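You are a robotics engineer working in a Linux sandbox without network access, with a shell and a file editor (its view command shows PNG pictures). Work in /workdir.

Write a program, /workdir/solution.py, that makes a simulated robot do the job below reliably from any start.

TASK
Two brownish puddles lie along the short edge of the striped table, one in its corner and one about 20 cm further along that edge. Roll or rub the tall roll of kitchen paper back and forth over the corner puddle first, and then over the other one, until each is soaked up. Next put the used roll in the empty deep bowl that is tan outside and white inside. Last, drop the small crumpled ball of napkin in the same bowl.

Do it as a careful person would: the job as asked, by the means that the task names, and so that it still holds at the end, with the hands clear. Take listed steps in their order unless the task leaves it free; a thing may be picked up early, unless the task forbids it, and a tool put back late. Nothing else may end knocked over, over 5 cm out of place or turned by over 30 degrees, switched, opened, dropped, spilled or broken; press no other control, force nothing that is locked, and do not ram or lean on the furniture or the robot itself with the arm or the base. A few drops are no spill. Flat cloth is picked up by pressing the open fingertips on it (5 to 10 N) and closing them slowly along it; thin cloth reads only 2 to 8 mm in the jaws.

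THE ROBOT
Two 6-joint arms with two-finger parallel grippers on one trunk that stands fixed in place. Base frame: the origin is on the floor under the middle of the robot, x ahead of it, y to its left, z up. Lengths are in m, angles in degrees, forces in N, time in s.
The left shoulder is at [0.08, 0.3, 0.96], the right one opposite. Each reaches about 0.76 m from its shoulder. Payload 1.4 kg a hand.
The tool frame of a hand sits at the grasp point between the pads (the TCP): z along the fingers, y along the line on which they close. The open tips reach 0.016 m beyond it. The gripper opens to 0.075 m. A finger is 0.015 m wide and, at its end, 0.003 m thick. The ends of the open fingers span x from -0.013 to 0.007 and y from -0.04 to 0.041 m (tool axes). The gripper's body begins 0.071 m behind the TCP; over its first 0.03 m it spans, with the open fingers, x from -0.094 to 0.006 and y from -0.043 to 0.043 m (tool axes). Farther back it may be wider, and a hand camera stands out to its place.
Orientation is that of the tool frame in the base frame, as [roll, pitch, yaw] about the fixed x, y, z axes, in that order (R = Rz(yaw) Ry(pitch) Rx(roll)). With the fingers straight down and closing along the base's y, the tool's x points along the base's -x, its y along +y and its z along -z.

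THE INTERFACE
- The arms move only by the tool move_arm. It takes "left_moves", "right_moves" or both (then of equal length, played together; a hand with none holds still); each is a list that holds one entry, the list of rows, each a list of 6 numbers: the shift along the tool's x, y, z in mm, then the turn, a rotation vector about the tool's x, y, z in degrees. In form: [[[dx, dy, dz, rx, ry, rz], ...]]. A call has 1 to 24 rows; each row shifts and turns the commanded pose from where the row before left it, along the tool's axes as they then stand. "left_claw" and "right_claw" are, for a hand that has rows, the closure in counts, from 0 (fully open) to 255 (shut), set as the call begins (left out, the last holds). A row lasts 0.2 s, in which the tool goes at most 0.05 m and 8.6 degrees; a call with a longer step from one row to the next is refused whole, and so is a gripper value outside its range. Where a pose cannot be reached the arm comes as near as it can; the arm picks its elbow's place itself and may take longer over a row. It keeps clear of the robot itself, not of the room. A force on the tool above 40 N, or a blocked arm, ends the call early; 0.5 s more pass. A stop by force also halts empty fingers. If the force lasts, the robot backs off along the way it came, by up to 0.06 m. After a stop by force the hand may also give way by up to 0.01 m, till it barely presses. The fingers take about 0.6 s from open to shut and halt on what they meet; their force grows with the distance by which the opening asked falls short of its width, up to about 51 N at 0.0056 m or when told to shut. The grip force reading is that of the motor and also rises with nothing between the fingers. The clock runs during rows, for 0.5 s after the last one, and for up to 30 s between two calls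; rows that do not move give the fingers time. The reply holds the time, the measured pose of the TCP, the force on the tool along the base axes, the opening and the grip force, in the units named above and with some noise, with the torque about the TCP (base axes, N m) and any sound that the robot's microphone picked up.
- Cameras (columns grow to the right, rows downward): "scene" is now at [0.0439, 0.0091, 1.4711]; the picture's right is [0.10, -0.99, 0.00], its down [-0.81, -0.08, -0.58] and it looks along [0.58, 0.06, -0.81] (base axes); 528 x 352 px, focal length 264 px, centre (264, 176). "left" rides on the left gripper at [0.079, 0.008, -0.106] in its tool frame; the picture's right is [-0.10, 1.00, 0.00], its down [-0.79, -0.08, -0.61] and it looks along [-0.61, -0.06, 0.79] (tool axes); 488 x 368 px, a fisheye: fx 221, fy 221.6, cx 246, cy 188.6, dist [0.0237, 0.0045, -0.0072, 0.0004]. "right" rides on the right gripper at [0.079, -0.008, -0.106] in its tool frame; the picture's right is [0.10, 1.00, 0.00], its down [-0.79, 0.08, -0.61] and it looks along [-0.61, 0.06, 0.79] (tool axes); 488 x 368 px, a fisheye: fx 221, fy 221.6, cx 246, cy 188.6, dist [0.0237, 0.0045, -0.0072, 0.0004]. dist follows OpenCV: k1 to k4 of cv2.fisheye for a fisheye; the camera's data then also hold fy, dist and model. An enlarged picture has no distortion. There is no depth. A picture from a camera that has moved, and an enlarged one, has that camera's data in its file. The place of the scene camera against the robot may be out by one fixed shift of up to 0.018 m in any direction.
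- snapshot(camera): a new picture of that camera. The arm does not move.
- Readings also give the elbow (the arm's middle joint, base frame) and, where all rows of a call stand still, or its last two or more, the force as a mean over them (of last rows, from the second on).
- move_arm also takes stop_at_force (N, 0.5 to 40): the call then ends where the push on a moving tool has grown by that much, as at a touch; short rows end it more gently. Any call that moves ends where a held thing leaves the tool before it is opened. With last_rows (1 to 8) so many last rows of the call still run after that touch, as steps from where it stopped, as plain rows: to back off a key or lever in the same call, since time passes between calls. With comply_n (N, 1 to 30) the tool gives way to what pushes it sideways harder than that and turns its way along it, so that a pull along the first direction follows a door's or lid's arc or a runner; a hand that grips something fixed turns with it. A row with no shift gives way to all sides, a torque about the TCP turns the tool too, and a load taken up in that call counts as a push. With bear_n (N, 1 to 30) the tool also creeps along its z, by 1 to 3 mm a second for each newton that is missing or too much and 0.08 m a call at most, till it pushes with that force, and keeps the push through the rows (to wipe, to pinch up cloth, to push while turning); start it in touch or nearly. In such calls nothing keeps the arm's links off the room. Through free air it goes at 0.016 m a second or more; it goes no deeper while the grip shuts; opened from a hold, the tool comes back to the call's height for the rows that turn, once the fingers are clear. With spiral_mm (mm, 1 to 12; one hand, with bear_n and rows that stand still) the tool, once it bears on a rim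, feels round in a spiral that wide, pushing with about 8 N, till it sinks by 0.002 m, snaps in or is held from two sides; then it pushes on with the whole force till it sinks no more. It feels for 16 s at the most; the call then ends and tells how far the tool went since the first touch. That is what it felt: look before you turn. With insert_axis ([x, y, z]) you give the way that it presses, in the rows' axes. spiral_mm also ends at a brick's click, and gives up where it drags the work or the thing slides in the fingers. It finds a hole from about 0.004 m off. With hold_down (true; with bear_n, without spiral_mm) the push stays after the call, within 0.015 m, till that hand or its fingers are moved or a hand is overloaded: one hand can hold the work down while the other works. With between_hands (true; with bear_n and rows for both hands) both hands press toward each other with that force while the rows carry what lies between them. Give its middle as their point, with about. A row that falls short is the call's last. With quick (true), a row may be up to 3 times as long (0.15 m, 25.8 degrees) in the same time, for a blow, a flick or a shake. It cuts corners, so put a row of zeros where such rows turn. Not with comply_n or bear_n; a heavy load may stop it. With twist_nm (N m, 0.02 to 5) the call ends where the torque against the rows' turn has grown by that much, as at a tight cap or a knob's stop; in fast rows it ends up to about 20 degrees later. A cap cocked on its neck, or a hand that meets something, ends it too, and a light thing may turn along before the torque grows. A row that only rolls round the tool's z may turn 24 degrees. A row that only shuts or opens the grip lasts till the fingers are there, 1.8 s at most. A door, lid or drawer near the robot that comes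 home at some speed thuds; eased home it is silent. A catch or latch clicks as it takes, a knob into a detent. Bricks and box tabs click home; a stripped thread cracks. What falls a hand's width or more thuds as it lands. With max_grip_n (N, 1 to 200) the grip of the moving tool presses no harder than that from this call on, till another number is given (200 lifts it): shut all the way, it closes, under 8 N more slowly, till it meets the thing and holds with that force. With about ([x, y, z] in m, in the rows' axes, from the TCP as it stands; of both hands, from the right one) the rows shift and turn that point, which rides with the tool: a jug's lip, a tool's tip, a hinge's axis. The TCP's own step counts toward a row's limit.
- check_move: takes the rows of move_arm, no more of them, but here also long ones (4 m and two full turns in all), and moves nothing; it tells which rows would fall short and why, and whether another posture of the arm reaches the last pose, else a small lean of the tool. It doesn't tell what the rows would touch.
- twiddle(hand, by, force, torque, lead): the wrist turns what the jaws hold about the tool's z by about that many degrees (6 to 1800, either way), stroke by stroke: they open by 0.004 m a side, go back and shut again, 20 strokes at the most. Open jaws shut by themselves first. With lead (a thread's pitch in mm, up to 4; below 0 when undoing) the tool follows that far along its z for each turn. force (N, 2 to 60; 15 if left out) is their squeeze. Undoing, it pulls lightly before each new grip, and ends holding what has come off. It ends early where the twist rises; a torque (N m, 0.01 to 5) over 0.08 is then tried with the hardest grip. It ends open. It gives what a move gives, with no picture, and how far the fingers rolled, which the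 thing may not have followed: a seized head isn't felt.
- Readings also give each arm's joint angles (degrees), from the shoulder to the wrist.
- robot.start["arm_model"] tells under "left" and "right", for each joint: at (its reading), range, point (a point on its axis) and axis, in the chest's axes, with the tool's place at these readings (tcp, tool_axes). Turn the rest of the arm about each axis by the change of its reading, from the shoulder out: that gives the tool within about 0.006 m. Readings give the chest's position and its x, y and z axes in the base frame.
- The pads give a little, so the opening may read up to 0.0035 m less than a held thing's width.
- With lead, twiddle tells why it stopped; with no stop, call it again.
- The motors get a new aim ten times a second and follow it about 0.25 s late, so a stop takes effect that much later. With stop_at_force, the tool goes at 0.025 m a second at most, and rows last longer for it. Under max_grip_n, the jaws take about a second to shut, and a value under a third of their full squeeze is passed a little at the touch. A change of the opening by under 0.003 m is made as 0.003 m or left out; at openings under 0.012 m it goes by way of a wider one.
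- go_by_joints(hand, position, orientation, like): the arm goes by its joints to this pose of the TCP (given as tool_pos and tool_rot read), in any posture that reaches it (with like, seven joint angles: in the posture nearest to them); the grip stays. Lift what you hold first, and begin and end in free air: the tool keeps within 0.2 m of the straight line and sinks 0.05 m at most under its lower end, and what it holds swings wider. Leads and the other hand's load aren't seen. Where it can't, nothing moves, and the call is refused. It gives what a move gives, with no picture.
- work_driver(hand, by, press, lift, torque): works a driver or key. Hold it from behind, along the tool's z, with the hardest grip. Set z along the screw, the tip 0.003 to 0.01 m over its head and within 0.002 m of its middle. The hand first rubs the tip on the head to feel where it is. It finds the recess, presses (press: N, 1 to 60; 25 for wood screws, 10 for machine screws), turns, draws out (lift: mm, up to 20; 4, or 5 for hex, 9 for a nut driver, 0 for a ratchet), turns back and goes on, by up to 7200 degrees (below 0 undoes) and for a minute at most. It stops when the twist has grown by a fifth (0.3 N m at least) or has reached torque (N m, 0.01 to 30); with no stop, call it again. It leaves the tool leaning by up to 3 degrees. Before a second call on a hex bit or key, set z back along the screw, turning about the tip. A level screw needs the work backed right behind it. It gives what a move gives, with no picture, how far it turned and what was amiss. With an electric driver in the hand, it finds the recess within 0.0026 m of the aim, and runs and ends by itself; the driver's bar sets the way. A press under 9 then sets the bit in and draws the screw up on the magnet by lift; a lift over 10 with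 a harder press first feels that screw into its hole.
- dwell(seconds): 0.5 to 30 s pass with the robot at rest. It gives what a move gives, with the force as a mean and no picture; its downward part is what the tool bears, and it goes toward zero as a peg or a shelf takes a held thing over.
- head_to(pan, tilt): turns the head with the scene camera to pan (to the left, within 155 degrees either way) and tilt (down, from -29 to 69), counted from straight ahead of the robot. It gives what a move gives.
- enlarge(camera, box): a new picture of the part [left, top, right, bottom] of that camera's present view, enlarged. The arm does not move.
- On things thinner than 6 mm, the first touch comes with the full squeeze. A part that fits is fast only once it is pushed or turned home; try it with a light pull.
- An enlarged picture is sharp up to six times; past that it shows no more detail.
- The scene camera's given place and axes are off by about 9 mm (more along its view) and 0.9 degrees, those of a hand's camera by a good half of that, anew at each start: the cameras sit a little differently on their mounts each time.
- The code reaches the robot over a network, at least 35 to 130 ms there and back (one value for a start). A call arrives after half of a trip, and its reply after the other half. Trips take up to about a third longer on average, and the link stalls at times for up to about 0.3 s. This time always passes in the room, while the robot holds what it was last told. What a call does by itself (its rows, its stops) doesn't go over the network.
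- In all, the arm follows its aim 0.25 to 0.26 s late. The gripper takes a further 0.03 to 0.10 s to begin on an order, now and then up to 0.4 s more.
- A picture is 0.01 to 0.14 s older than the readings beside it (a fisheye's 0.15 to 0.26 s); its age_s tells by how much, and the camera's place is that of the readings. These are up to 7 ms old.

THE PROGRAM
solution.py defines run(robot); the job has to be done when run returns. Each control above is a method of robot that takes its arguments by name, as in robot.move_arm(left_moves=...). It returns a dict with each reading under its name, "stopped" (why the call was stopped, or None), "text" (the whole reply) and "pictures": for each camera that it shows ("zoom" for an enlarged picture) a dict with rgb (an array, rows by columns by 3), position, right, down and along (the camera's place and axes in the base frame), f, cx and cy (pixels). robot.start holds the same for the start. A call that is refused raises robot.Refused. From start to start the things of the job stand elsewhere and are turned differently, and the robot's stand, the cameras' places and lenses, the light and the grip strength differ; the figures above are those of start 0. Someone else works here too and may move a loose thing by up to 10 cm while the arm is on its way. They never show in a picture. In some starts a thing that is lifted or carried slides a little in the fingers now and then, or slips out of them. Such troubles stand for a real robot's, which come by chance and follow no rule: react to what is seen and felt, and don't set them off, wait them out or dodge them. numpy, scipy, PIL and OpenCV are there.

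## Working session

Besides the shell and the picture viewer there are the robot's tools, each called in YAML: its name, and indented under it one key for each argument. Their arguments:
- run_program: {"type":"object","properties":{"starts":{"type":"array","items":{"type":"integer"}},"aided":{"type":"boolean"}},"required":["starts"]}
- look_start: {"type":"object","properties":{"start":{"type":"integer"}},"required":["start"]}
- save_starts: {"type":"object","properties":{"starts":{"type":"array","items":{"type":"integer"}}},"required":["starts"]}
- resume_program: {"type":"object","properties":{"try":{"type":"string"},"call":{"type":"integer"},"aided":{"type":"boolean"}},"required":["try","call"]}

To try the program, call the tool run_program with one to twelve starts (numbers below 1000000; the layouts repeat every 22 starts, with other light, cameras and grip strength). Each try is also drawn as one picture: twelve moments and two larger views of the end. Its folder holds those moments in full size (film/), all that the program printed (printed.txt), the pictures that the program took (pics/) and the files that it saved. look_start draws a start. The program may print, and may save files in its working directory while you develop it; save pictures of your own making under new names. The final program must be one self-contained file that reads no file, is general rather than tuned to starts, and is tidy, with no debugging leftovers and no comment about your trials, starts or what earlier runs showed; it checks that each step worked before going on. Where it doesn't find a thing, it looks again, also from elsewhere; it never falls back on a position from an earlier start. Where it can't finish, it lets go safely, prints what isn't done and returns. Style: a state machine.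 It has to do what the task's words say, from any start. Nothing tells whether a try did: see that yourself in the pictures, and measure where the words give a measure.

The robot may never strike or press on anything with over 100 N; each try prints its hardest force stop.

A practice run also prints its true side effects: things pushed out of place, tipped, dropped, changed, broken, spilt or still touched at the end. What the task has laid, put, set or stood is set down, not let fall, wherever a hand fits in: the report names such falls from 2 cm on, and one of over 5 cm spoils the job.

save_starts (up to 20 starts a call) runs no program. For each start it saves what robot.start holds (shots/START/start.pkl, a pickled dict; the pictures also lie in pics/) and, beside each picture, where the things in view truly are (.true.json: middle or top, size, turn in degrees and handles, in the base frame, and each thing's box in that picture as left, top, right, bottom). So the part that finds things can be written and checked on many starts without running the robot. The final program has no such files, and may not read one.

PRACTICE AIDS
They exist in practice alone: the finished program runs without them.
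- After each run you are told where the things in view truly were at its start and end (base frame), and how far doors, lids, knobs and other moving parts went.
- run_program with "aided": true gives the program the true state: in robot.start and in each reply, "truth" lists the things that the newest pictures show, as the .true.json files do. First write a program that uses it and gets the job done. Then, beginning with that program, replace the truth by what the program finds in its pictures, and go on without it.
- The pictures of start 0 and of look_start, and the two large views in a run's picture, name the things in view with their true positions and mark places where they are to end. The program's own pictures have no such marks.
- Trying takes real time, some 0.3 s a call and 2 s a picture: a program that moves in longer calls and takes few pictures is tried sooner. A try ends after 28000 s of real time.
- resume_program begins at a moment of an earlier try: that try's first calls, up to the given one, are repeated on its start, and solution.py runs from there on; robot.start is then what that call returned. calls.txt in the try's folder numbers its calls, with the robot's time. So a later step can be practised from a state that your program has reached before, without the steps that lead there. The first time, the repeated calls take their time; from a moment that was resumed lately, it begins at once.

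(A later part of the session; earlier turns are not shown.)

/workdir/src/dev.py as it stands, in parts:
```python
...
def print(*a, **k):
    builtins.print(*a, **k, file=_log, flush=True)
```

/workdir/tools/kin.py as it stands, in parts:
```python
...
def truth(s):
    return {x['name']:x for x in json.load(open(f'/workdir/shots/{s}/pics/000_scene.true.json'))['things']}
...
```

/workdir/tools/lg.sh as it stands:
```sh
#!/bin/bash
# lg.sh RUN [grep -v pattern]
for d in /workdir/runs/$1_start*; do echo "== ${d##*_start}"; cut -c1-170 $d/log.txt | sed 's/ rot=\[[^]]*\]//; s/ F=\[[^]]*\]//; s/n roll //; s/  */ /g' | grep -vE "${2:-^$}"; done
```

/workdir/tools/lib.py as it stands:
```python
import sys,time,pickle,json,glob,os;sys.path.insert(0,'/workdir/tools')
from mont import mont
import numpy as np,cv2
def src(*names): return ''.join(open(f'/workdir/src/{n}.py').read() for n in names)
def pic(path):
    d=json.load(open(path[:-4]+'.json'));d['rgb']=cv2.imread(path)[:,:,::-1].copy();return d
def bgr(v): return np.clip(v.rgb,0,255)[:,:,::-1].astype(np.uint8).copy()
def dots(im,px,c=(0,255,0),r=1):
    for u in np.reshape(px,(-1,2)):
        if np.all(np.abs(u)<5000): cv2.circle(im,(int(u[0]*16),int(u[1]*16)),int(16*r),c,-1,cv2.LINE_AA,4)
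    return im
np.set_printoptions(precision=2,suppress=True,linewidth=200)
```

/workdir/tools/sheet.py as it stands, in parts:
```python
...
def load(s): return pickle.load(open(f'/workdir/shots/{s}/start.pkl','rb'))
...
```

```bash
cd /workdir; tools/lg.sh 015 | head -120; ls runs/015_start10 runs/015_start10/film runs/015_start10/pics | head -80; nproc; cat tools/mont.py
```

```text
== 10
 study [0.79 0.127 0.946] [-0.483 1.83 ] 0.34
 study [0.795 0.124 0.95 ] [-0.822 0.63 ] 0.32
 true [0.793, 0.126, 0.949] tilt 0 yaw -104.0 z [0.85, 1.048] in hand [ 7.9 -0.9 132.6]
flaps [-153. -150.] 5.7 true -151.0 plan -13 -4 False alpha -138 cal -0.4 2.4
 near [0.796 0.125 1.05 ] [-0.132 -0.125] 0.44
 near [0.796 0.125 1.049] [0.036 0.133] 0.42
 true [0.793, 0.126, 0.949] tilt 0 yaw -104.0 z [0.85, 1.048] in hand [93.4 0.1 -4.3]
shut t=29 p=[0.793 0.125 1.044] err=[-1.3 0.5 9.5] gap=0.0535 gf=51.2 
 true [0.793, 0.126, 0.949] tilt 0 yaw -104.0 z [0.85, 1.048] in hand [94.7 0.7 -4.5]
touched t=43 p=[0.522 0.238 1.04 ] err=[-0.3 0.6 8.2] gap=0.0532 gf=51.7 
 true [0.527, 0.243, 0.95] tilt 1 yaw -47.0 z [0.85, 1.05] in hand [89.9 1. 2.1]
 true [0.529, 0.244, 0.949] tilt 0 yaw -47.0 z [0.85, 1.048] in hand [91.7 3.8 78.9]
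 study [0.529 0.248 0.947] [-1.623 -0.174] 0.41
 study [0.53 0.247 0.947] [-1.805 -0.686] 0.42
 true [0.529, 0.244, 0.949] tilt 0 yaw -47.0 z [0.85, 1.048] in hand [ 5.1 -3.2 126.7]
flaps [-93.] 11.1 true -94.0 plan -6 10 False alpha -88 cal -0.6 2.1
 near [0.53 0.244 1.048] [ 0.375 -0.629] 0.36
 near [0.529 0.243 1.047] [-0.616 0.761] 0.42
 true [0.53, 0.243, 0.949] tilt 0 yaw -44.0 z [0.85, 1.048] in hand [90.7 0.1 22.5]
shut t=81 p=[0.524 0.243 1.043] err=[-2. -0.3 -0.5] gap=0.0527 gf=49.9 
 true [0.531, 0.243, 0.949] tilt 0 yaw -43.0 z [0.85, 1.048] in hand [91. 0.4 23. ]
touched t=93 p=[0.522 0.236 1.044] err=[ 0.2 -0.2 7.8] gap=0.0527 gf=49.7 
 true [0.531, 0.243, 0.949] tilt 1 yaw 6.0 z [0.85, 1.049] in hand [91.9 -0.2 26.9]
 true [0.503, 0.215, 0.953] tilt 22 yaw 4.0 z [0.844, 1.063] in hand [74.8 -1.3 59.6]
 study [0.537 0.246 0.956] [-1.117 0.276] 0.09
== 11
 study [0.797 0.103 0.942] [-2.131 -1.751] 0.43
 study [0.8 0.102 0.949] [-0.05 -0.109] 0.41
 true [0.795, 0.103, 0.949] tilt 0 yaw 114.0 z [0.85, 1.048] in hand [ 2.5 -3. 126.6]
flaps [24.] 1.9 true 67.0 plan -15 -16 False alpha 82 cal -0.9 -2.5
 near [0.797 0.103 1.046] [0.154 0.497] 0.47
 near [0.796 0.103 1.044] [-0. 0.306] 0.42
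 true [0.795, 0.103, 0.949] tilt 0 yaw 114.0 z [0.85, 1.048] in hand [ 83.2 -0.2 -19.3]
shut t=28 p=[0.793 0.104 1.035] err=[-0.8 1.1 8. ] gap=0.0528 gf=58.2 
 true [0.796, 0.105, 0.949] tilt 1 yaw 113.0 z [0.85, 1.049] in hand [ 83.7 1.8 -19. ]
touched t=42 p=[0.524 0.141 1.032] err=[ 1. -0.7 4.7] gap=0.0528 gf=58.7 
 true [0.526, 0.138, 0.949] tilt 1 yaw 95.0 z [0.85, 1.049] in hand [ 81.6 -1.6 -17.8]
 true [0.528, 0.139, 0.949] tilt 0 yaw 95.0 z [0.85, 1.048] in hand [95.5 -0.5 56.8]
 study [0.532 0.139 0.946] [-0.503 0.578] 0.37
 study [0.533 0.14 0.947] [ 0.24 -0.376] 0.38
 true [0.528, 0.139, 0.949] tilt 0 yaw 95.0 z [0.85, 1.048] in hand [ 8.5 -1.4 122.8]
flaps [45. 48. 51.] 4.8 true 48.0 plan 21 36 True alpha 27 cal -1.2 -2.4
 near [0.532 0.143 1.049] [ 0.468 -0.432] 0.42
 near [0.531 0.143 1.049] [ 0.087 -0.634] 0.33
 true [0.528, 0.139, 0.949] tilt 0 yaw 95.0 z [0.85, 1.048] in hand [46.8 -1.8 33.9]
shut t=69 p=[0.528 0.141 1.008] err=[0.5 0.7 3.9] gap=0.0494 gf=58.9 
 true [0.526, 0.139, 0.949] tilt 0 yaw 89.0 z [0.85, 1.049] in hand [49.5 -1.2 32.4]
 true [0.523, 0.14, 1.016] tilt 0 yaw 89.0 z [0.917, 1.115] in hand [49.9 -1.5 31.6]
 true [0.517, 0.14, 1.008] tilt 2 yaw 49.0 z [0.908, 1.108] in hand [48.9 -2. 32.6]
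== 12
 study [0.726 0.164 0.946] [-1.693 0.761] 0.41
 study [0.728 0.164 0.947] [-1.868 0.716] 0.4
 true [0.727, 0.164, 0.949] tilt 0 yaw -162.0 z [0.85, 1.048] in hand [ 10.8 -2.4 128. ]
flaps [30.] 2.8 true 151.0 plan -1 26 True alpha 152 cal -0.5 1.0
 near [0.729 0.162 1.05 ] [-0.447 -0.097] 0.39
 near [0.731 0.163 1.05 ] [-0.133 -0.318] 0.35
 true [0.728, 0.165, 0.949] tilt 0 yaw -164.0 z [0.85, 1.048] in hand [50.6 1.3 25.4]
shut t=38 p=[0.728 0.162 1.006] err=[ 0.3 -1.9 3.6] gap=0.051 gf=49.2 
 true [0.727, 0.165, 0.95] tilt 3 yaw -161.0 z [0.849, 1.052] in hand [50.9 2.6 24.3]
touched t=50 p=[0.522 0.142 1.003] err=[-0.3 1.1 5.7] gap=0.0507 gf=46.8 
 true [0.522, 0.144, 0.95] tilt 2 yaw 179.0 z [0.849, 1.051] in hand [48.2 2.4 23.3]
 true [0.517, 0.152, 0.949] tilt 0 yaw -165.0 z [0.85, 1.048] in hand [19.9 7.8 78.6]
 study [0.521 0.153 0.947] [ 0.365 -0.507] 0.32
 study [0.52 0.154 0.948] [ 0.122 -0.118] 0.35
 true [0.517, 0.152, 0.949] tilt 0 yaw -165.0 z [0.85, 1.048] in hand [ 7.4 0.9 124.4]
flaps [-21. -15. -6. 6. 9. 12. 15. 18. 21. 24.] 1.0 true 148.0 plan -22 36 True alpha 170 cal -0.6 1.0
 near [0.52 0.152 1.047] [-0.103 0.263] 0.39
 near [0.517 0.153 1.047] [-1.043 0.026] 0.38
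 true [0.517, 0.152, 0.949] tilt 0 yaw -165.0 z [0.85, 1.048] in hand [42.7 0. 36.2]
shut t=85 p=[0.513 0.154 1.006] err=[-2.5 0.9 2.1] gap=0.053 gf=50.5 
 true [0.517, 0.153, 0.949] tilt 0 yaw -166.0 z [0.85, 1.048] in hand [44.4 1.1 36.5]
 true [0.513, 0.154, 1.011] tilt 2 yaw -166.0 z [0.911, 1.111] in hand [44.4 0.6 36.4]
 true [0.518, 0.143, 1.015] tilt 1 yaw -162.0 z [0.915, 1.115] in hand [44.9 1.1 36. ]
== 18
 study [ 0.705 -0.011 0.955] [-1.061 2.682] 0.42
 study [ 0.71 -0.011 0.949] [-0.618 -0.14 ] 0.43
 true [0.707, -0.007, 0.949] tilt 0 yaw 112.0 z [0.85, 1.048] in hand [ 10. 2.3 129.6]
flaps [-33. -30. -27. -24. -21. -18. -15. -12. -9. -6. -3. 0. 3. 6. 9. 12. 15. 63. 66. 69.] 0.6 true 65.0 plan -26 10 False alpha 91 cal 0.8 2.3
 near [ 0.711 -0.008 1.049] [-0.308 -0.381] 0.42
 near [ 0.711 -0.006 1.047] [ 0.648 -0.513] 0.43
 true [0.707, -0.007, 0.949] tilt 0 yaw 112.0 z [0.85, 1.048] in hand [92. -2.5 20.3]
shut t=33 p=[ 0.707 -0.004 1.043] err=[-1.7 0.4 6.8] gap=0.0534 gf=49.7 
 true [0.706, -0.009, 0.949] tilt 0 yaw 112.0 z [0.85, 1.048] in hand [92.3 -5.2 19.8]
touched t=46 p=[0.47 0.142 1.042] err=[-1.8 -0.7 5. ] gap=0.0534 gf=50.6 
 true [0.47, 0.139, 0.949] tilt 0 yaw 100.0 z [0.85, 1.048] in hand [91. -2. 19.9]
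 true [0.47, 0.138, 0.949] tilt 0 yaw 100.0 z [0.85, 1.048] in hand [80.5 -5.3 90. ]
 study [0.473 0.131 0.949] [-0.612 1.088] 0.35
 study [0.473 0.134 0.948] [ 0.417 -0.515] 0.36
 true [0.47, 0.138, 0.949] tilt 0 yaw 100.0 z [0.85, 1.048] in hand [ 9.3 4.5 122.5]
flaps [18. 45. 48. 51. 54.] 1.7 true 53.0 plan 8 36 True alpha 45 cal 0.8 2.5
 near [0.474 0.138 1.046] [ 0.485 -0.166] 0.38
 near [0.473 0.137 1.045] [-0.211 -0.26 ] 0.39
 true [0.47, 0.138, 0.949] tilt 0 yaw 100.0 z [0.85, 1.048] in hand [42.9 1.2 33.2]
shut t=75 p=[0.47 0.136 1.004] err=[-2.6 0.8 -0.3] gap=0.0542 gf=46.0 
 true [0.472, 0.137, 0.949] tilt 1 yaw 100.0 z [0.85, 1.049] in hand [43.1 0.8 33.6]
 true [0.469, 0.138, 1.015] tilt 1 yaw 99.0 z [0.915, 1.115] in hand [43.3 0.9 33.4]
 true [0.47, 0.139, 1.013] tilt 3 yaw 71.0 z [0.912, 1.113] in hand [44. -0.9 34.3]
runs/015_start10:
calls.txt
film
film.png
log.txt
pics
printed.txt
solution.py

runs/015_start10/film:
00_0s.png
01_11s.png
02_17s.png
03_31s.png
04_42s.png
05_53s.png
06_56s.png
07_66s.png
08_77s.png
09_88s.png
10_100s.png
11_102s.png

runs/015_start10/pics:
000_left.json
000_left.png
000_right.json
000_right.png
000_scene.json
000_scene.png
006_left.json
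006_left.png
009_left.json
009_left.png
010_scene.json
010_scene.png
011_zoom.json
011_zoom.png
012_scene.json
012_scene.png
020_left.json
020_left.png
024_left.json
024_left.png
052_left.json
052_left.png
056_left.json
056_left.png
057_scene.json
057_scene.png
058_zoom.json
058_zoom.png
059_scene.json
059_scene.png
068_left.json
068_left.png
076_left.json
076_left.png
111_left.json
111_left.png
112_scene.json
112_scene.png
113_zoom.json
113_zoom.png
2
import cv2,sys,numpy as np,os
def mont(fs,out,cols=3,scale=1.0):
    ims=[]
    for f in fs:
        im=cv2.imread(f) if isinstance(f,str) else f
        im=cv2.resize(im,None,fx=scale,fy=scale,interpolation=cv2.INTER_AREA if scale<1 else cv2.INTER_CUBIC)
        if isinstance(f,str): cv2.putText(im,os.path.basename(f)[:-4],(3,14),0,0.5,(0,255,255),1)
        ims.append(im)
    h=max(i.shape[0] for i in ims);w=max(i.shape[1] for i in ims)
    rows=(len(ims)+cols-1)//cols
    S=np.zeros((rows*h,cols*w,3),np.uint8)
    for k,i in enumerate(ims): S[k//cols*h:k//cols*h+i.shape[0],k%cols*w:k%cols*w+i.shape[1]]=i
    cv2.imwrite(out,S)
if __name__=='__main__':
    mont(sys.argv[3:],'/workdir/view/m.png',int(sys.argv[1]),float(sys.argv[2]))
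```

View /workdir/start0/pics/000_scene.png

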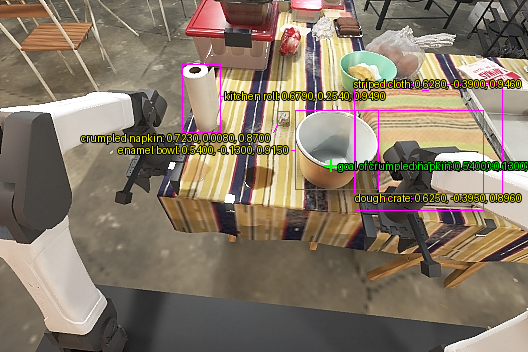

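```bash
cd /workdir; python3 tools/mont.py 3 1 runs/015_start10/pics/0{52,56,68,76}_left.png runs/015_start10/pics/058_zoom.png runs/015_start10/film/09_88s.png; tail -30 runs/015_start10/calls.txt | cut -c1-200
```

```text
68 71.3 s move_arm
69 72.1 s move_arm
70 72.9 s move_arm
71 73.7 s move_arm
72 74.8 s move_arm
73 75.6 s move_arm
74 76.4 s move_arm
75 77.2 s move_arm
76 78.0 s move_arm
77 79.1 s move_arm
78 80.9 s move_arm
79 82.9 s move_arm
80 85.2 s move_arm
81 86.8 s move_arm
82 87.6 s move_arm
83 88.4 s move_arm
84 89.2 s move_arm
85 90.0 s move_arm
86 90.9 s move_arm
87 91.7 s move_arm
88 92.6 s move_arm
89 93.4 s move_arm
90 94.2 s move_arm
91 95.8 s move_arm
92 98.0 s move_arm
93 100.3 s move_arm
94 101.1 s move_arm
95 101.2 s snapshot
96 102.0 s snapshot
97 102.2 s enlarge
```

View /workdir/view/m.png

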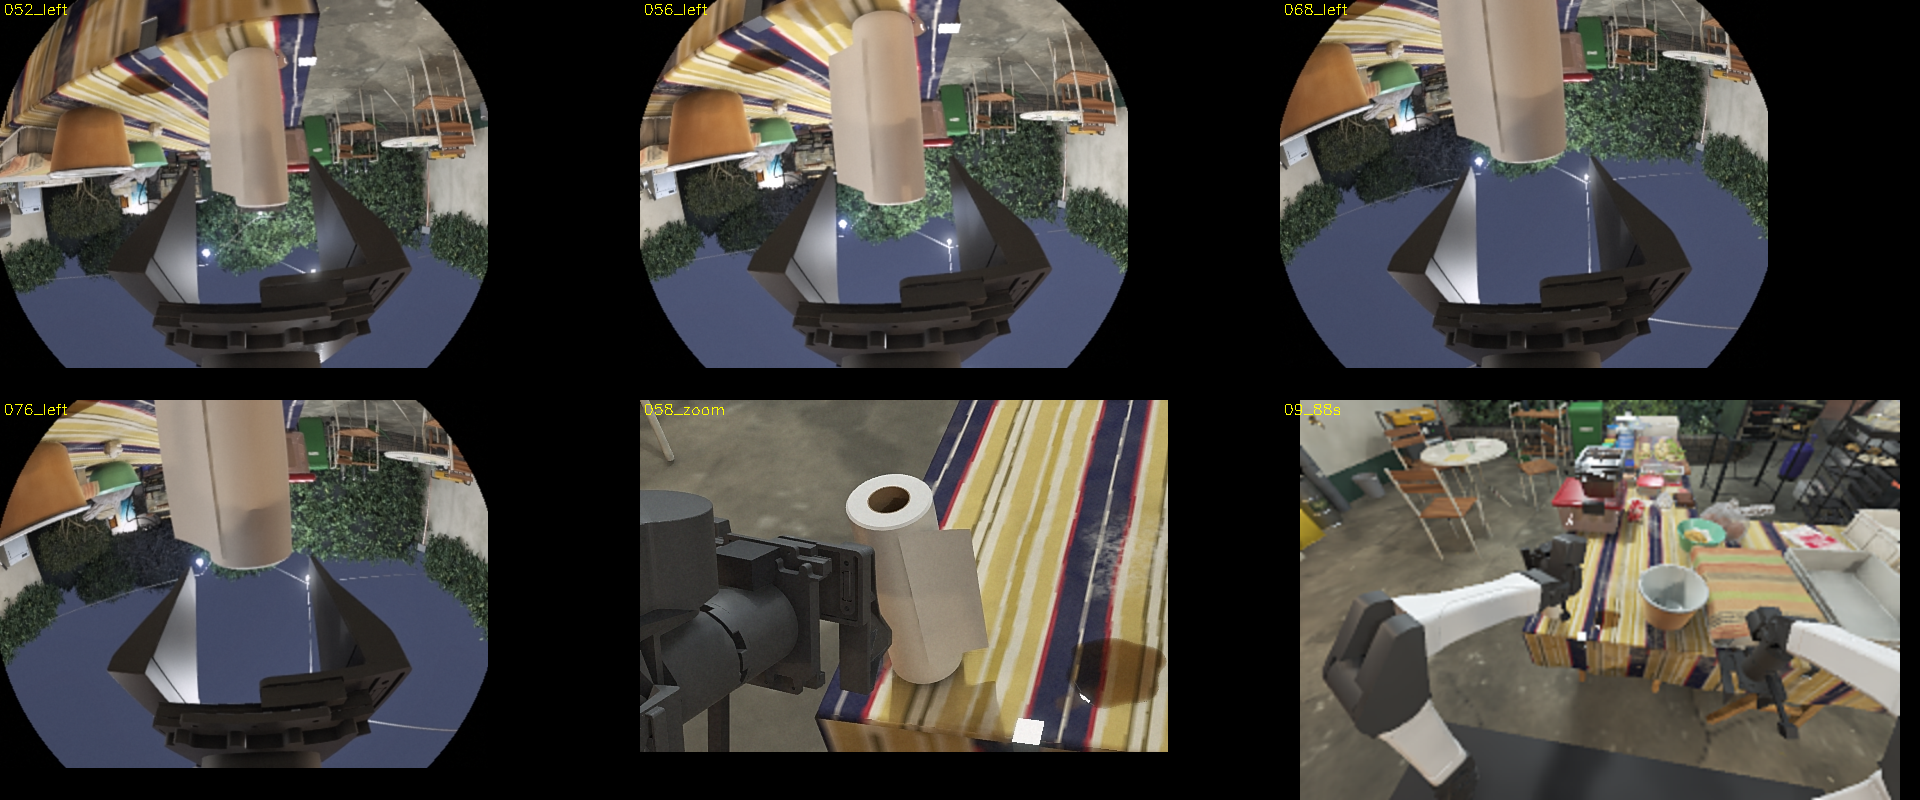

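```bash
cd /workdir; cat tools/kin.py | head -60; python3 - <<'E'
import sys;sys.path.insert(0,'tools')
from lib import *
from kin import truth
st=pickle.load(open('shots/0/start.pkl','rb'))
print(st['arm_model']['left']['range'], st['arm_model']['left']['at'])
print(np.array(st['arm_model']['left']['point']),np.array(st['arm_model']['left']['axis']))
for s in range(22):
    T=truth(s)
    try:
        n=np.array(T['crumpled napkin']['centre'])
    except Exception as e: n=np.zeros(3)
    r=np.array(T['kitchen roll']['centre']);b=np.array(T['enamel bowl']['centre'])
    print(s,'nap',n[:2].round(3),'rL %.3f rR %.3f'%(np.hypot(n[0]-.08,n[1]-.3),np.hypot(n[0]-.08,n[1]+.3)),'roll',r[:2],'rL %.3f'%np.hypot(r[0]-.08,r[1]-.3),'bowl',b[:2],'nap-bowl',(n-b)[:2],'roll-bowl',(r-b)[:2])
E
```

```text
import numpy as np, pickle, json
from scipy.spatial.transform import Rotation as Rot
class Kin:
    def __init__(s, m, chest=(0,0,0.96)):
        idx=[0,1,3,4,5,6]
        s.at=np.array(m['at'])[idx]; s.rng=np.array(m['range'])[idx]
        s.pt=np.array(m['point'])[idx]+chest; s.ax=np.array(m['axis'])[idx]
        s.ax/=np.linalg.norm(s.ax,axis=1)[:,None]
        s.tcp=np.array(m['tcp'])+chest; s.R=Rot.from_matrix(np.array(m['tool_axes']).T).as_matrix()
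    def fk(s,q):
        R=np.eye(3);t=np.zeros(3);pts=[];axs=[]
        for i in range(6):
            pts.append(R@s.pt[i]+t);axs.append(R@s.ax[i])
            Ri=Rot.from_rotvec(s.ax[i]*np.radians(q[i]-s.at[i])).as_matrix()
            t=R@(s.pt[i]-Ri@s.pt[i])+t;R=R@Ri
        return R@s.tcp+t,R@s.R,np.array(pts),np.array(axs)
    def ik(s,p,R,q0=None):
        q=np.array(s.at if q0 is None else q0,float)
        for it in range(100):
            pp,RR,pts,axs=s.fk(q)
            e=np.r_[p-pp,0.2*Rot.from_matrix(R@RR.T).as_rotvec()]
            if np.linalg.norm(e)<1e-4:break
            J=np.vstack([np.cross(axs,pp-pts).T,0.2*axs.T])
            dq=J.T@np.linalg.solve(J@J.T+1e-4*np.eye(6),e)
            dq*=min(1,0.3/np.abs(dq).max())
            lo=s.rng[:,0].copy();lo[2]=14
            q=np.clip(q+np.degrees(dq),lo,s.rng[:,1])
        return q,np.linalg.norm(e)
def frame(yaw,pitch,roll=0):
    # pitch 0 = fingers level, 90 = down
    R0=np.array([[0,0,1],[0,1,0],[-1,0,0.]])
    return Rot.from_euler('ZY',[yaw,pitch],degrees=True).as_matrix()@R0@Rot.from_euler('z',roll,degrees=True).as_matrix()
def truth(s):
    return {x['name']:x for x in json.load(open(f'/workdir/shots/{s}/pics/000_scene.true.json'))['things']}
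if __name__=='__main__':
    d=pickle.load(open('/workdir/shots/0/start.pkl','rb'))
    K={h:Kin(d['arm_model'][h]) for h in('left','right')}
    print(frame(0,90).round(2))
    for s in range(22):
        T=truth(s);o=f'{s:2d} '
        for name,z,hands in(('kitchen roll',1.01,['left']),('crumpled napkin',0.87,['left','right'])):
            c=np.array(T[name]['centre']);c[2]=z
            for h in hands:
                v=c[:2]-K[h].pt[0][:2];yaw=np.degrees(np.arctan2(v[1],v[0]))
                ok=[p for p in range(-10,91,5) if K[h].ik(c,frame(yaw,p))[1]<1e-3]
                b=np.array(T['enamel bowl']['centre'][:2])-c[:2];u=v/np.linalg.norm(v)
                o+=f"| {name[:4]} {h[0]} r={np.linalg.norm(v):.3f} yaw={yaw:4.0f} pitch {min(ok) if ok else None}..{max(ok) if ok else None} bowl({b@u:.2f},{u[0]*b[1]-u[1]*b[0]:.2f})"
        print(o)
    for p in ([0.41,0.23],[0.41,0.04],[0.46,0.23],[0.51,0.13],[0.51,-0.06]):
      for z in (0.885,1.0):
        c=np.r_[p,z];v=c[:2]-K['left'].pt[0][:2];yaw=np.degrees(np.arctan2(v[1],v[0]))
        ok=[q for q in range(-10,121,5) if K['left'].ik(c,frame(yaw,q))[1]<1e-3];print(c,min(ok),max(ok))
    for s in range(22):
      for z in (1.0,1.1):
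        c=np.array(truth(s)['enamel bowl']['centre']);c[2]=z
        v=c[:2]-K['left'].pt[0][:2];yaw=np.degrees(np.arctan2(v[1],v[0]))
        ok=[q for q in range(-10,121,5) if K['left'].ik(c,frame(yaw,q))[1]<1e-3];print(s,c,np.linalg.norm(v).round(3),ok[:1],ok[-1:],end=' ')
      print()
[[-148.0, 173.0], [-88.0, 118.0], [0.0, 0.0], [2.0, 175.0], [-88.0, 88.0], [2.0, 178.0], [-118.0, 118.0]] [0.25, 26.32, 0.0, 92.61, 61.7, 90.37, -0.23]
[[ 0.06  0.3  -0.04]
 [ 0.08  0.3   0.  ]
 [ 0.08  0.3   0.  ]
 [ 0.2   0.3   0.24]
 [ 0.44  0.3   0.17]
 [ 0.48  0.3   0.1 ]
 [ 0.44  0.3   0.06]] [[ 0.    0.   -1.  ]
 [ 0.    1.    0.  ]
 [ 0.    0.    0.  ]
 [ 0.    1.    0.  ]
 [ 0.    1.    0.  ]
 [ 1.   -0.   -0.01]
 [ 0.01 -0.01  1.  ]]
0 nap [0.72 0.01] rL 0.706 rR 0.713 roll [0.68 0.25] rL 0.601 bowl [ 0.54 -0.13] nap-bowl [0.18 0.14] roll-bowl [0.14 0.38]
1 nap [ 0.69 -0.03] rL 0.694 rR 0.668 roll [0.71 0.1 ] rL 0.660 bowl [ 0.54 -0.13] nap-bowl [0.15 0.1 ] roll-bowl [0.17 0.23]
2 nap [0.64 0.12] rL 0.587 rR 0.700 roll [0.73 0.14] rL 0.673 bowl [ 0.54 -0.18] nap-bowl [0.1 0.3] roll-bowl [0.19 0.32]
3 nap [ 0.64 -0.02] rL 0.644 rR 0.629 roll [0.6  0.13] rL 0.550 bowl [ 0.54 -0.18] nap-bowl [0.1  0.16] roll-bowl [0.06 0.31]
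4 nap [0.63 0.03] rL 0.607 rR 0.640 roll [0.58 0.14] rL 0.525 bowl [ 0.54 -0.13] nap-bowl [0.09 0.16] roll-bowl [0.04 0.27]
5 nap [0.56 0.01] rL 0.565 rR 0.572 roll [0.62 0.14] rL 0.568 bowl [ 0.49 -0.18] nap-bowl [0.07 0.19] roll-bowl [0.14 0.32]
6 nap [0.63 0.03] rL 0.613 rR 0.640 roll [0.75 0.14] rL 0.690 bowl [ 0.54 -0.18] nap-bowl [0.09 0.21] roll-bowl [0.21 0.32]
7 nap [ 0.62 -0.13] rL 0.693 rR 0.569 roll [0.64 0.2 ] rL 0.564 bowl [ 0.49 -0.18] nap-bowl [0.13 0.05] roll-bowl [0.15 0.38]
8 nap [0.59 0.03] rL 0.580 rR 0.608 roll [0.62 0.16] rL 0.560 bowl [ 0.49 -0.13] nap-bowl [0.1  0.16] roll-bowl [0.13 0.29]
9 nap [ 0.7  -0.01] rL 0.690 rR 0.684 roll [0.78 0.1 ] rL 0.727 bowl [ 0.59 -0.18] nap-bowl [0.11 0.17] roll-bowl [0.19 0.28]
10 nap [ 0.76 -0.06] rL 0.767 rR 0.720 roll [0.79 0.13] rL 0.734 bowl [ 0.59 -0.13] nap-bowl [0.17 0.07] roll-bowl [0.2  0.26]
11 nap [ 0.76 -0.16] rL 0.822 rR 0.694 roll [0.8 0.1] rL 0.742 bowl [ 0.59 -0.23] nap-bowl [0.17 0.07] roll-bowl [0.21 0.33]
12 nap [ 0.75 -0.03] rL 0.750 rR 0.723 roll [0.73 0.16] rL 0.661 bowl [ 0.59 -0.23] nap-bowl [0.16 0.2 ] roll-bowl [0.14 0.39]
13 nap [0.63 0.04] rL 0.610 rR 0.645 roll [0.71 0.21] rL 0.633 bowl [ 0.49 -0.13] nap-bowl [0.14 0.17] roll-bowl [0.22 0.34]
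14 nap [0.76 0.04] rL 0.728 rR 0.763 roll [0.68 0.05] rL 0.649 bowl [ 0.59 -0.18] nap-bowl [0.17 0.22] roll-bowl [0.09 0.23]
15 nap [ 0.67 -0.03] rL 0.678 rR 0.651 roll [0.68 0.07] rL 0.643 bowl [ 0.49 -0.18] nap-bowl [0.18 0.15] roll-bowl [0.19 0.25]
16 nap [0.59 0.04] rL 0.568 rR 0.610 roll [0.68 0.09] rL 0.632 bowl [ 0.54 -0.18] nap-bowl [0.05 0.22] roll-bowl [0.14 0.27]
17 nap [ 0.69 -0.11] rL 0.734 rR 0.642 roll [ 0.71 -0.01] rL 0.702 bowl [ 0.54 -0.23] nap-bowl [0.15 0.12] roll-bowl [0.17 0.22]
18 nap [ 0.69 -0.12] rL 0.736 rR 0.631 roll [ 0.71 -0.01] rL 0.698 bowl [ 0.54 -0.23] nap-bowl [0.15 0.11] roll-bowl [0.17 0.22]
19 nap [0.68 0.05] rL 0.651 rR 0.695 roll [0.8  0.12] rL 0.738 bowl [ 0.59 -0.13] nap-bowl [0.09 0.18] roll-bowl [0.21 0.25]
20 nap [0.67 0.09] rL 0.625 rR 0.703 roll [0.65 0.2 ] rL 0.576 bowl [ 0.54 -0.13] nap-bowl [0.13 0.22] roll-bowl [0.11 0.33]
21 nap [ 0.64 -0.01] rL 0.637 rR 0.628 roll [ 0.73 -0.03] rL 0.726 bowl [ 0.59 -0.18] nap-bowl [0.05 0.17] roll-bowl [0.14 0.15]
```

```bash
cd /workdir; cat src/exp6.py | tail -40; cat runs/015_start12/printed.txt | cut -c1-400 | head -30; python3 - <<'E'
import json
d=json.load(open('/workdir/shots/0/pics/000_scene.true.json'))
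for t in d['things']: print(t)
print({k:v for k,v in d.items() if k!='things'})
E
```

```text
    pitch = best_pitch(arm, top-u*0.006-UP*0.005, yaw, most); R = tool_frame(yaw, pitch)
    drop = 0.007*np.cos(np.radians(pitch))+0.010*np.sin(np.radians(pitch))
    for d in (0.07, 0.055):
        g = top-UP*(0.0135-drop)-u*0.004
        arm.move(g-u*d, R); arm.trim(g-u*d)
        c, ax, val = fit_roll(arm.look(), top-UP*0.099, UP, top, 0.004, 1.0); top = c+ax*0.099
        print('top', top, np.degrees(ax[:2]), round(val, 2))
    g = top-UP*(0.0135-drop)-u*0.004
    for d in (0.055, 0.028, 0.014, 0.0):
        if d < 0.05: arm.shift(u*((g-u*d-arm.position)@u), step=0.008)
        arm.trim(g-u*d); show(f'in {d}', arm)
    tr(arm)
    arm.grip(255); show('shut', arm); tr(arm)
    return (c-arm.position)@arm.axes, ax@arm.axes, pitch
def run(robot):
    T = truth(robot.start); arm = Arm(robot, 'left')
    arm.camera_shift = camera_shift([(arm.view_of(robot.start['pictures']['left'], arm.reading), arm.position, arm.axes)])
    roll = np.array(T['kitchen roll']['centre']); bowl = np.array(T['enamel bowl']['centre'])
    arm.move([0.36, 0.3, 1.05], tool_frame(0, 55))
    robot.head_to(pan=8, tilt=48)
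    c, ax, pitch = shallow(robot, arm, roll, []); print('pitch', pitch, 'in hand', c*1000, ax)
    arm.look()
    R0 = arm.axes; yaw0 = arm.heading(roll); z0 = arm.position[2]; u = turn([0, 0, yaw0])[:, 0]
    P = bowl[:2]+[-0.065, 0.37]
    def pose(xy, dz):
        R = turn([0, 0, arm.heading(xy)-yaw0])@R0
        return np.r_[xy-(R@c)[:2], z0+dz], R
    arm.move(arm.aim[0]+0.03*UP-0.02*u, step=0.01); show('lift', arm); tr(arm)
    arm.move(*pose(roll[:2]-u[:2]*0.04, 0.06), step=0.01); show('lift', arm); tr(arm)
    arm.move(*pose(P, 0.06), step=0.02); show('over', arm); tr(arm)
    for dz in (0.01, -0.01):
        arm.move(*pose(P, dz), step=0.005); show(f'dz {dz}', arm); tr(arm)
    for dx in (0, 0.02, -0.02):
        for dy in (0.03, -0.03):
            arm.move(*pose(P+[dx, dy], -0.01), step=0.012)
        show('rub', arm); tr(arm)
    arm.move(*pose(P+[0.0, 0.0], 0.03), step=0.02); tr(arm)
    arm.move(*pose(P+[0.0, -0.1], 0.05), step=0.02); tr(arm)
    for k in range(4): arm.move(*pose(P+[0.0, -0.1+0.03*(k%2)], 0.05), step=0.004); tr(arm)
    zoom_at(robot, np.r_[P+[0, -0.05], 0.85], 4)
{'name': 'kitchen roll', 'centre': [0.679, 0.254, 0.949], 'size': [0.068, 0.068, 0.198], 'yaw': 12.0, 'tilt': 0, 'foot_top_z': [0.85, 1.048], 'box': [182, 64, 220, 132]}
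{'name': 'enamel bowl', 'centre': [0.54, -0.13, 0.915], 'size': [0.2, 0.195, 0.13], 'yaw': -90.0, 'tilt': 0, 'foot_top_z': [0.85, 0.98], 'box': [295, 110, 378, 189]}
{'name': 'crumpled napkin', 'centre': [0.723, 0.008, 0.87], 'size': [0.05, 0.04, 0.04], 'yaw': -10.0, 'tilt': 0, 'foot_top_z': [0.85, 0.89], 'box': [277, 111, 289, 125]}
{'name': 'dough crate', 'centre': [0.625, -0.395, 0.896], 'size': [0.276, 0.366, 0.092], 'yaw': -86.0, 'tilt': 0, 'foot_top_z': [0.85, 0.942], 'box': [355, 110, 483, 210]}
{'name': 'dough crate lid', 'centre': [0.625, -0.395, 0.945], 'size': [0.29, 0.38, 0.006], 'yaw': -86.0, 'tilt': 0, 'foot_top_z': [0.942, 0.948]}
{'name': 'striped cloth', 'centre': [0.628, -0.39, 0.946], 'corners': [[0.843, -0.539, 0.928], [0.816, -0.224, 0.925], [0.397, -0.237, 0.933], [0.433, -0.57, 0.925]], 'top_z': 0.951, 'own_corners': [[0.397, -0.237, 0.933], [0.433, -0.57, 0.925], [0.843, -0.539, 0.928], [0.814, -0.223, 0.908]], 'lies_open': 0.92, 'box': [354, 84, 502, 193]}
{'time_s': 0.0}
```

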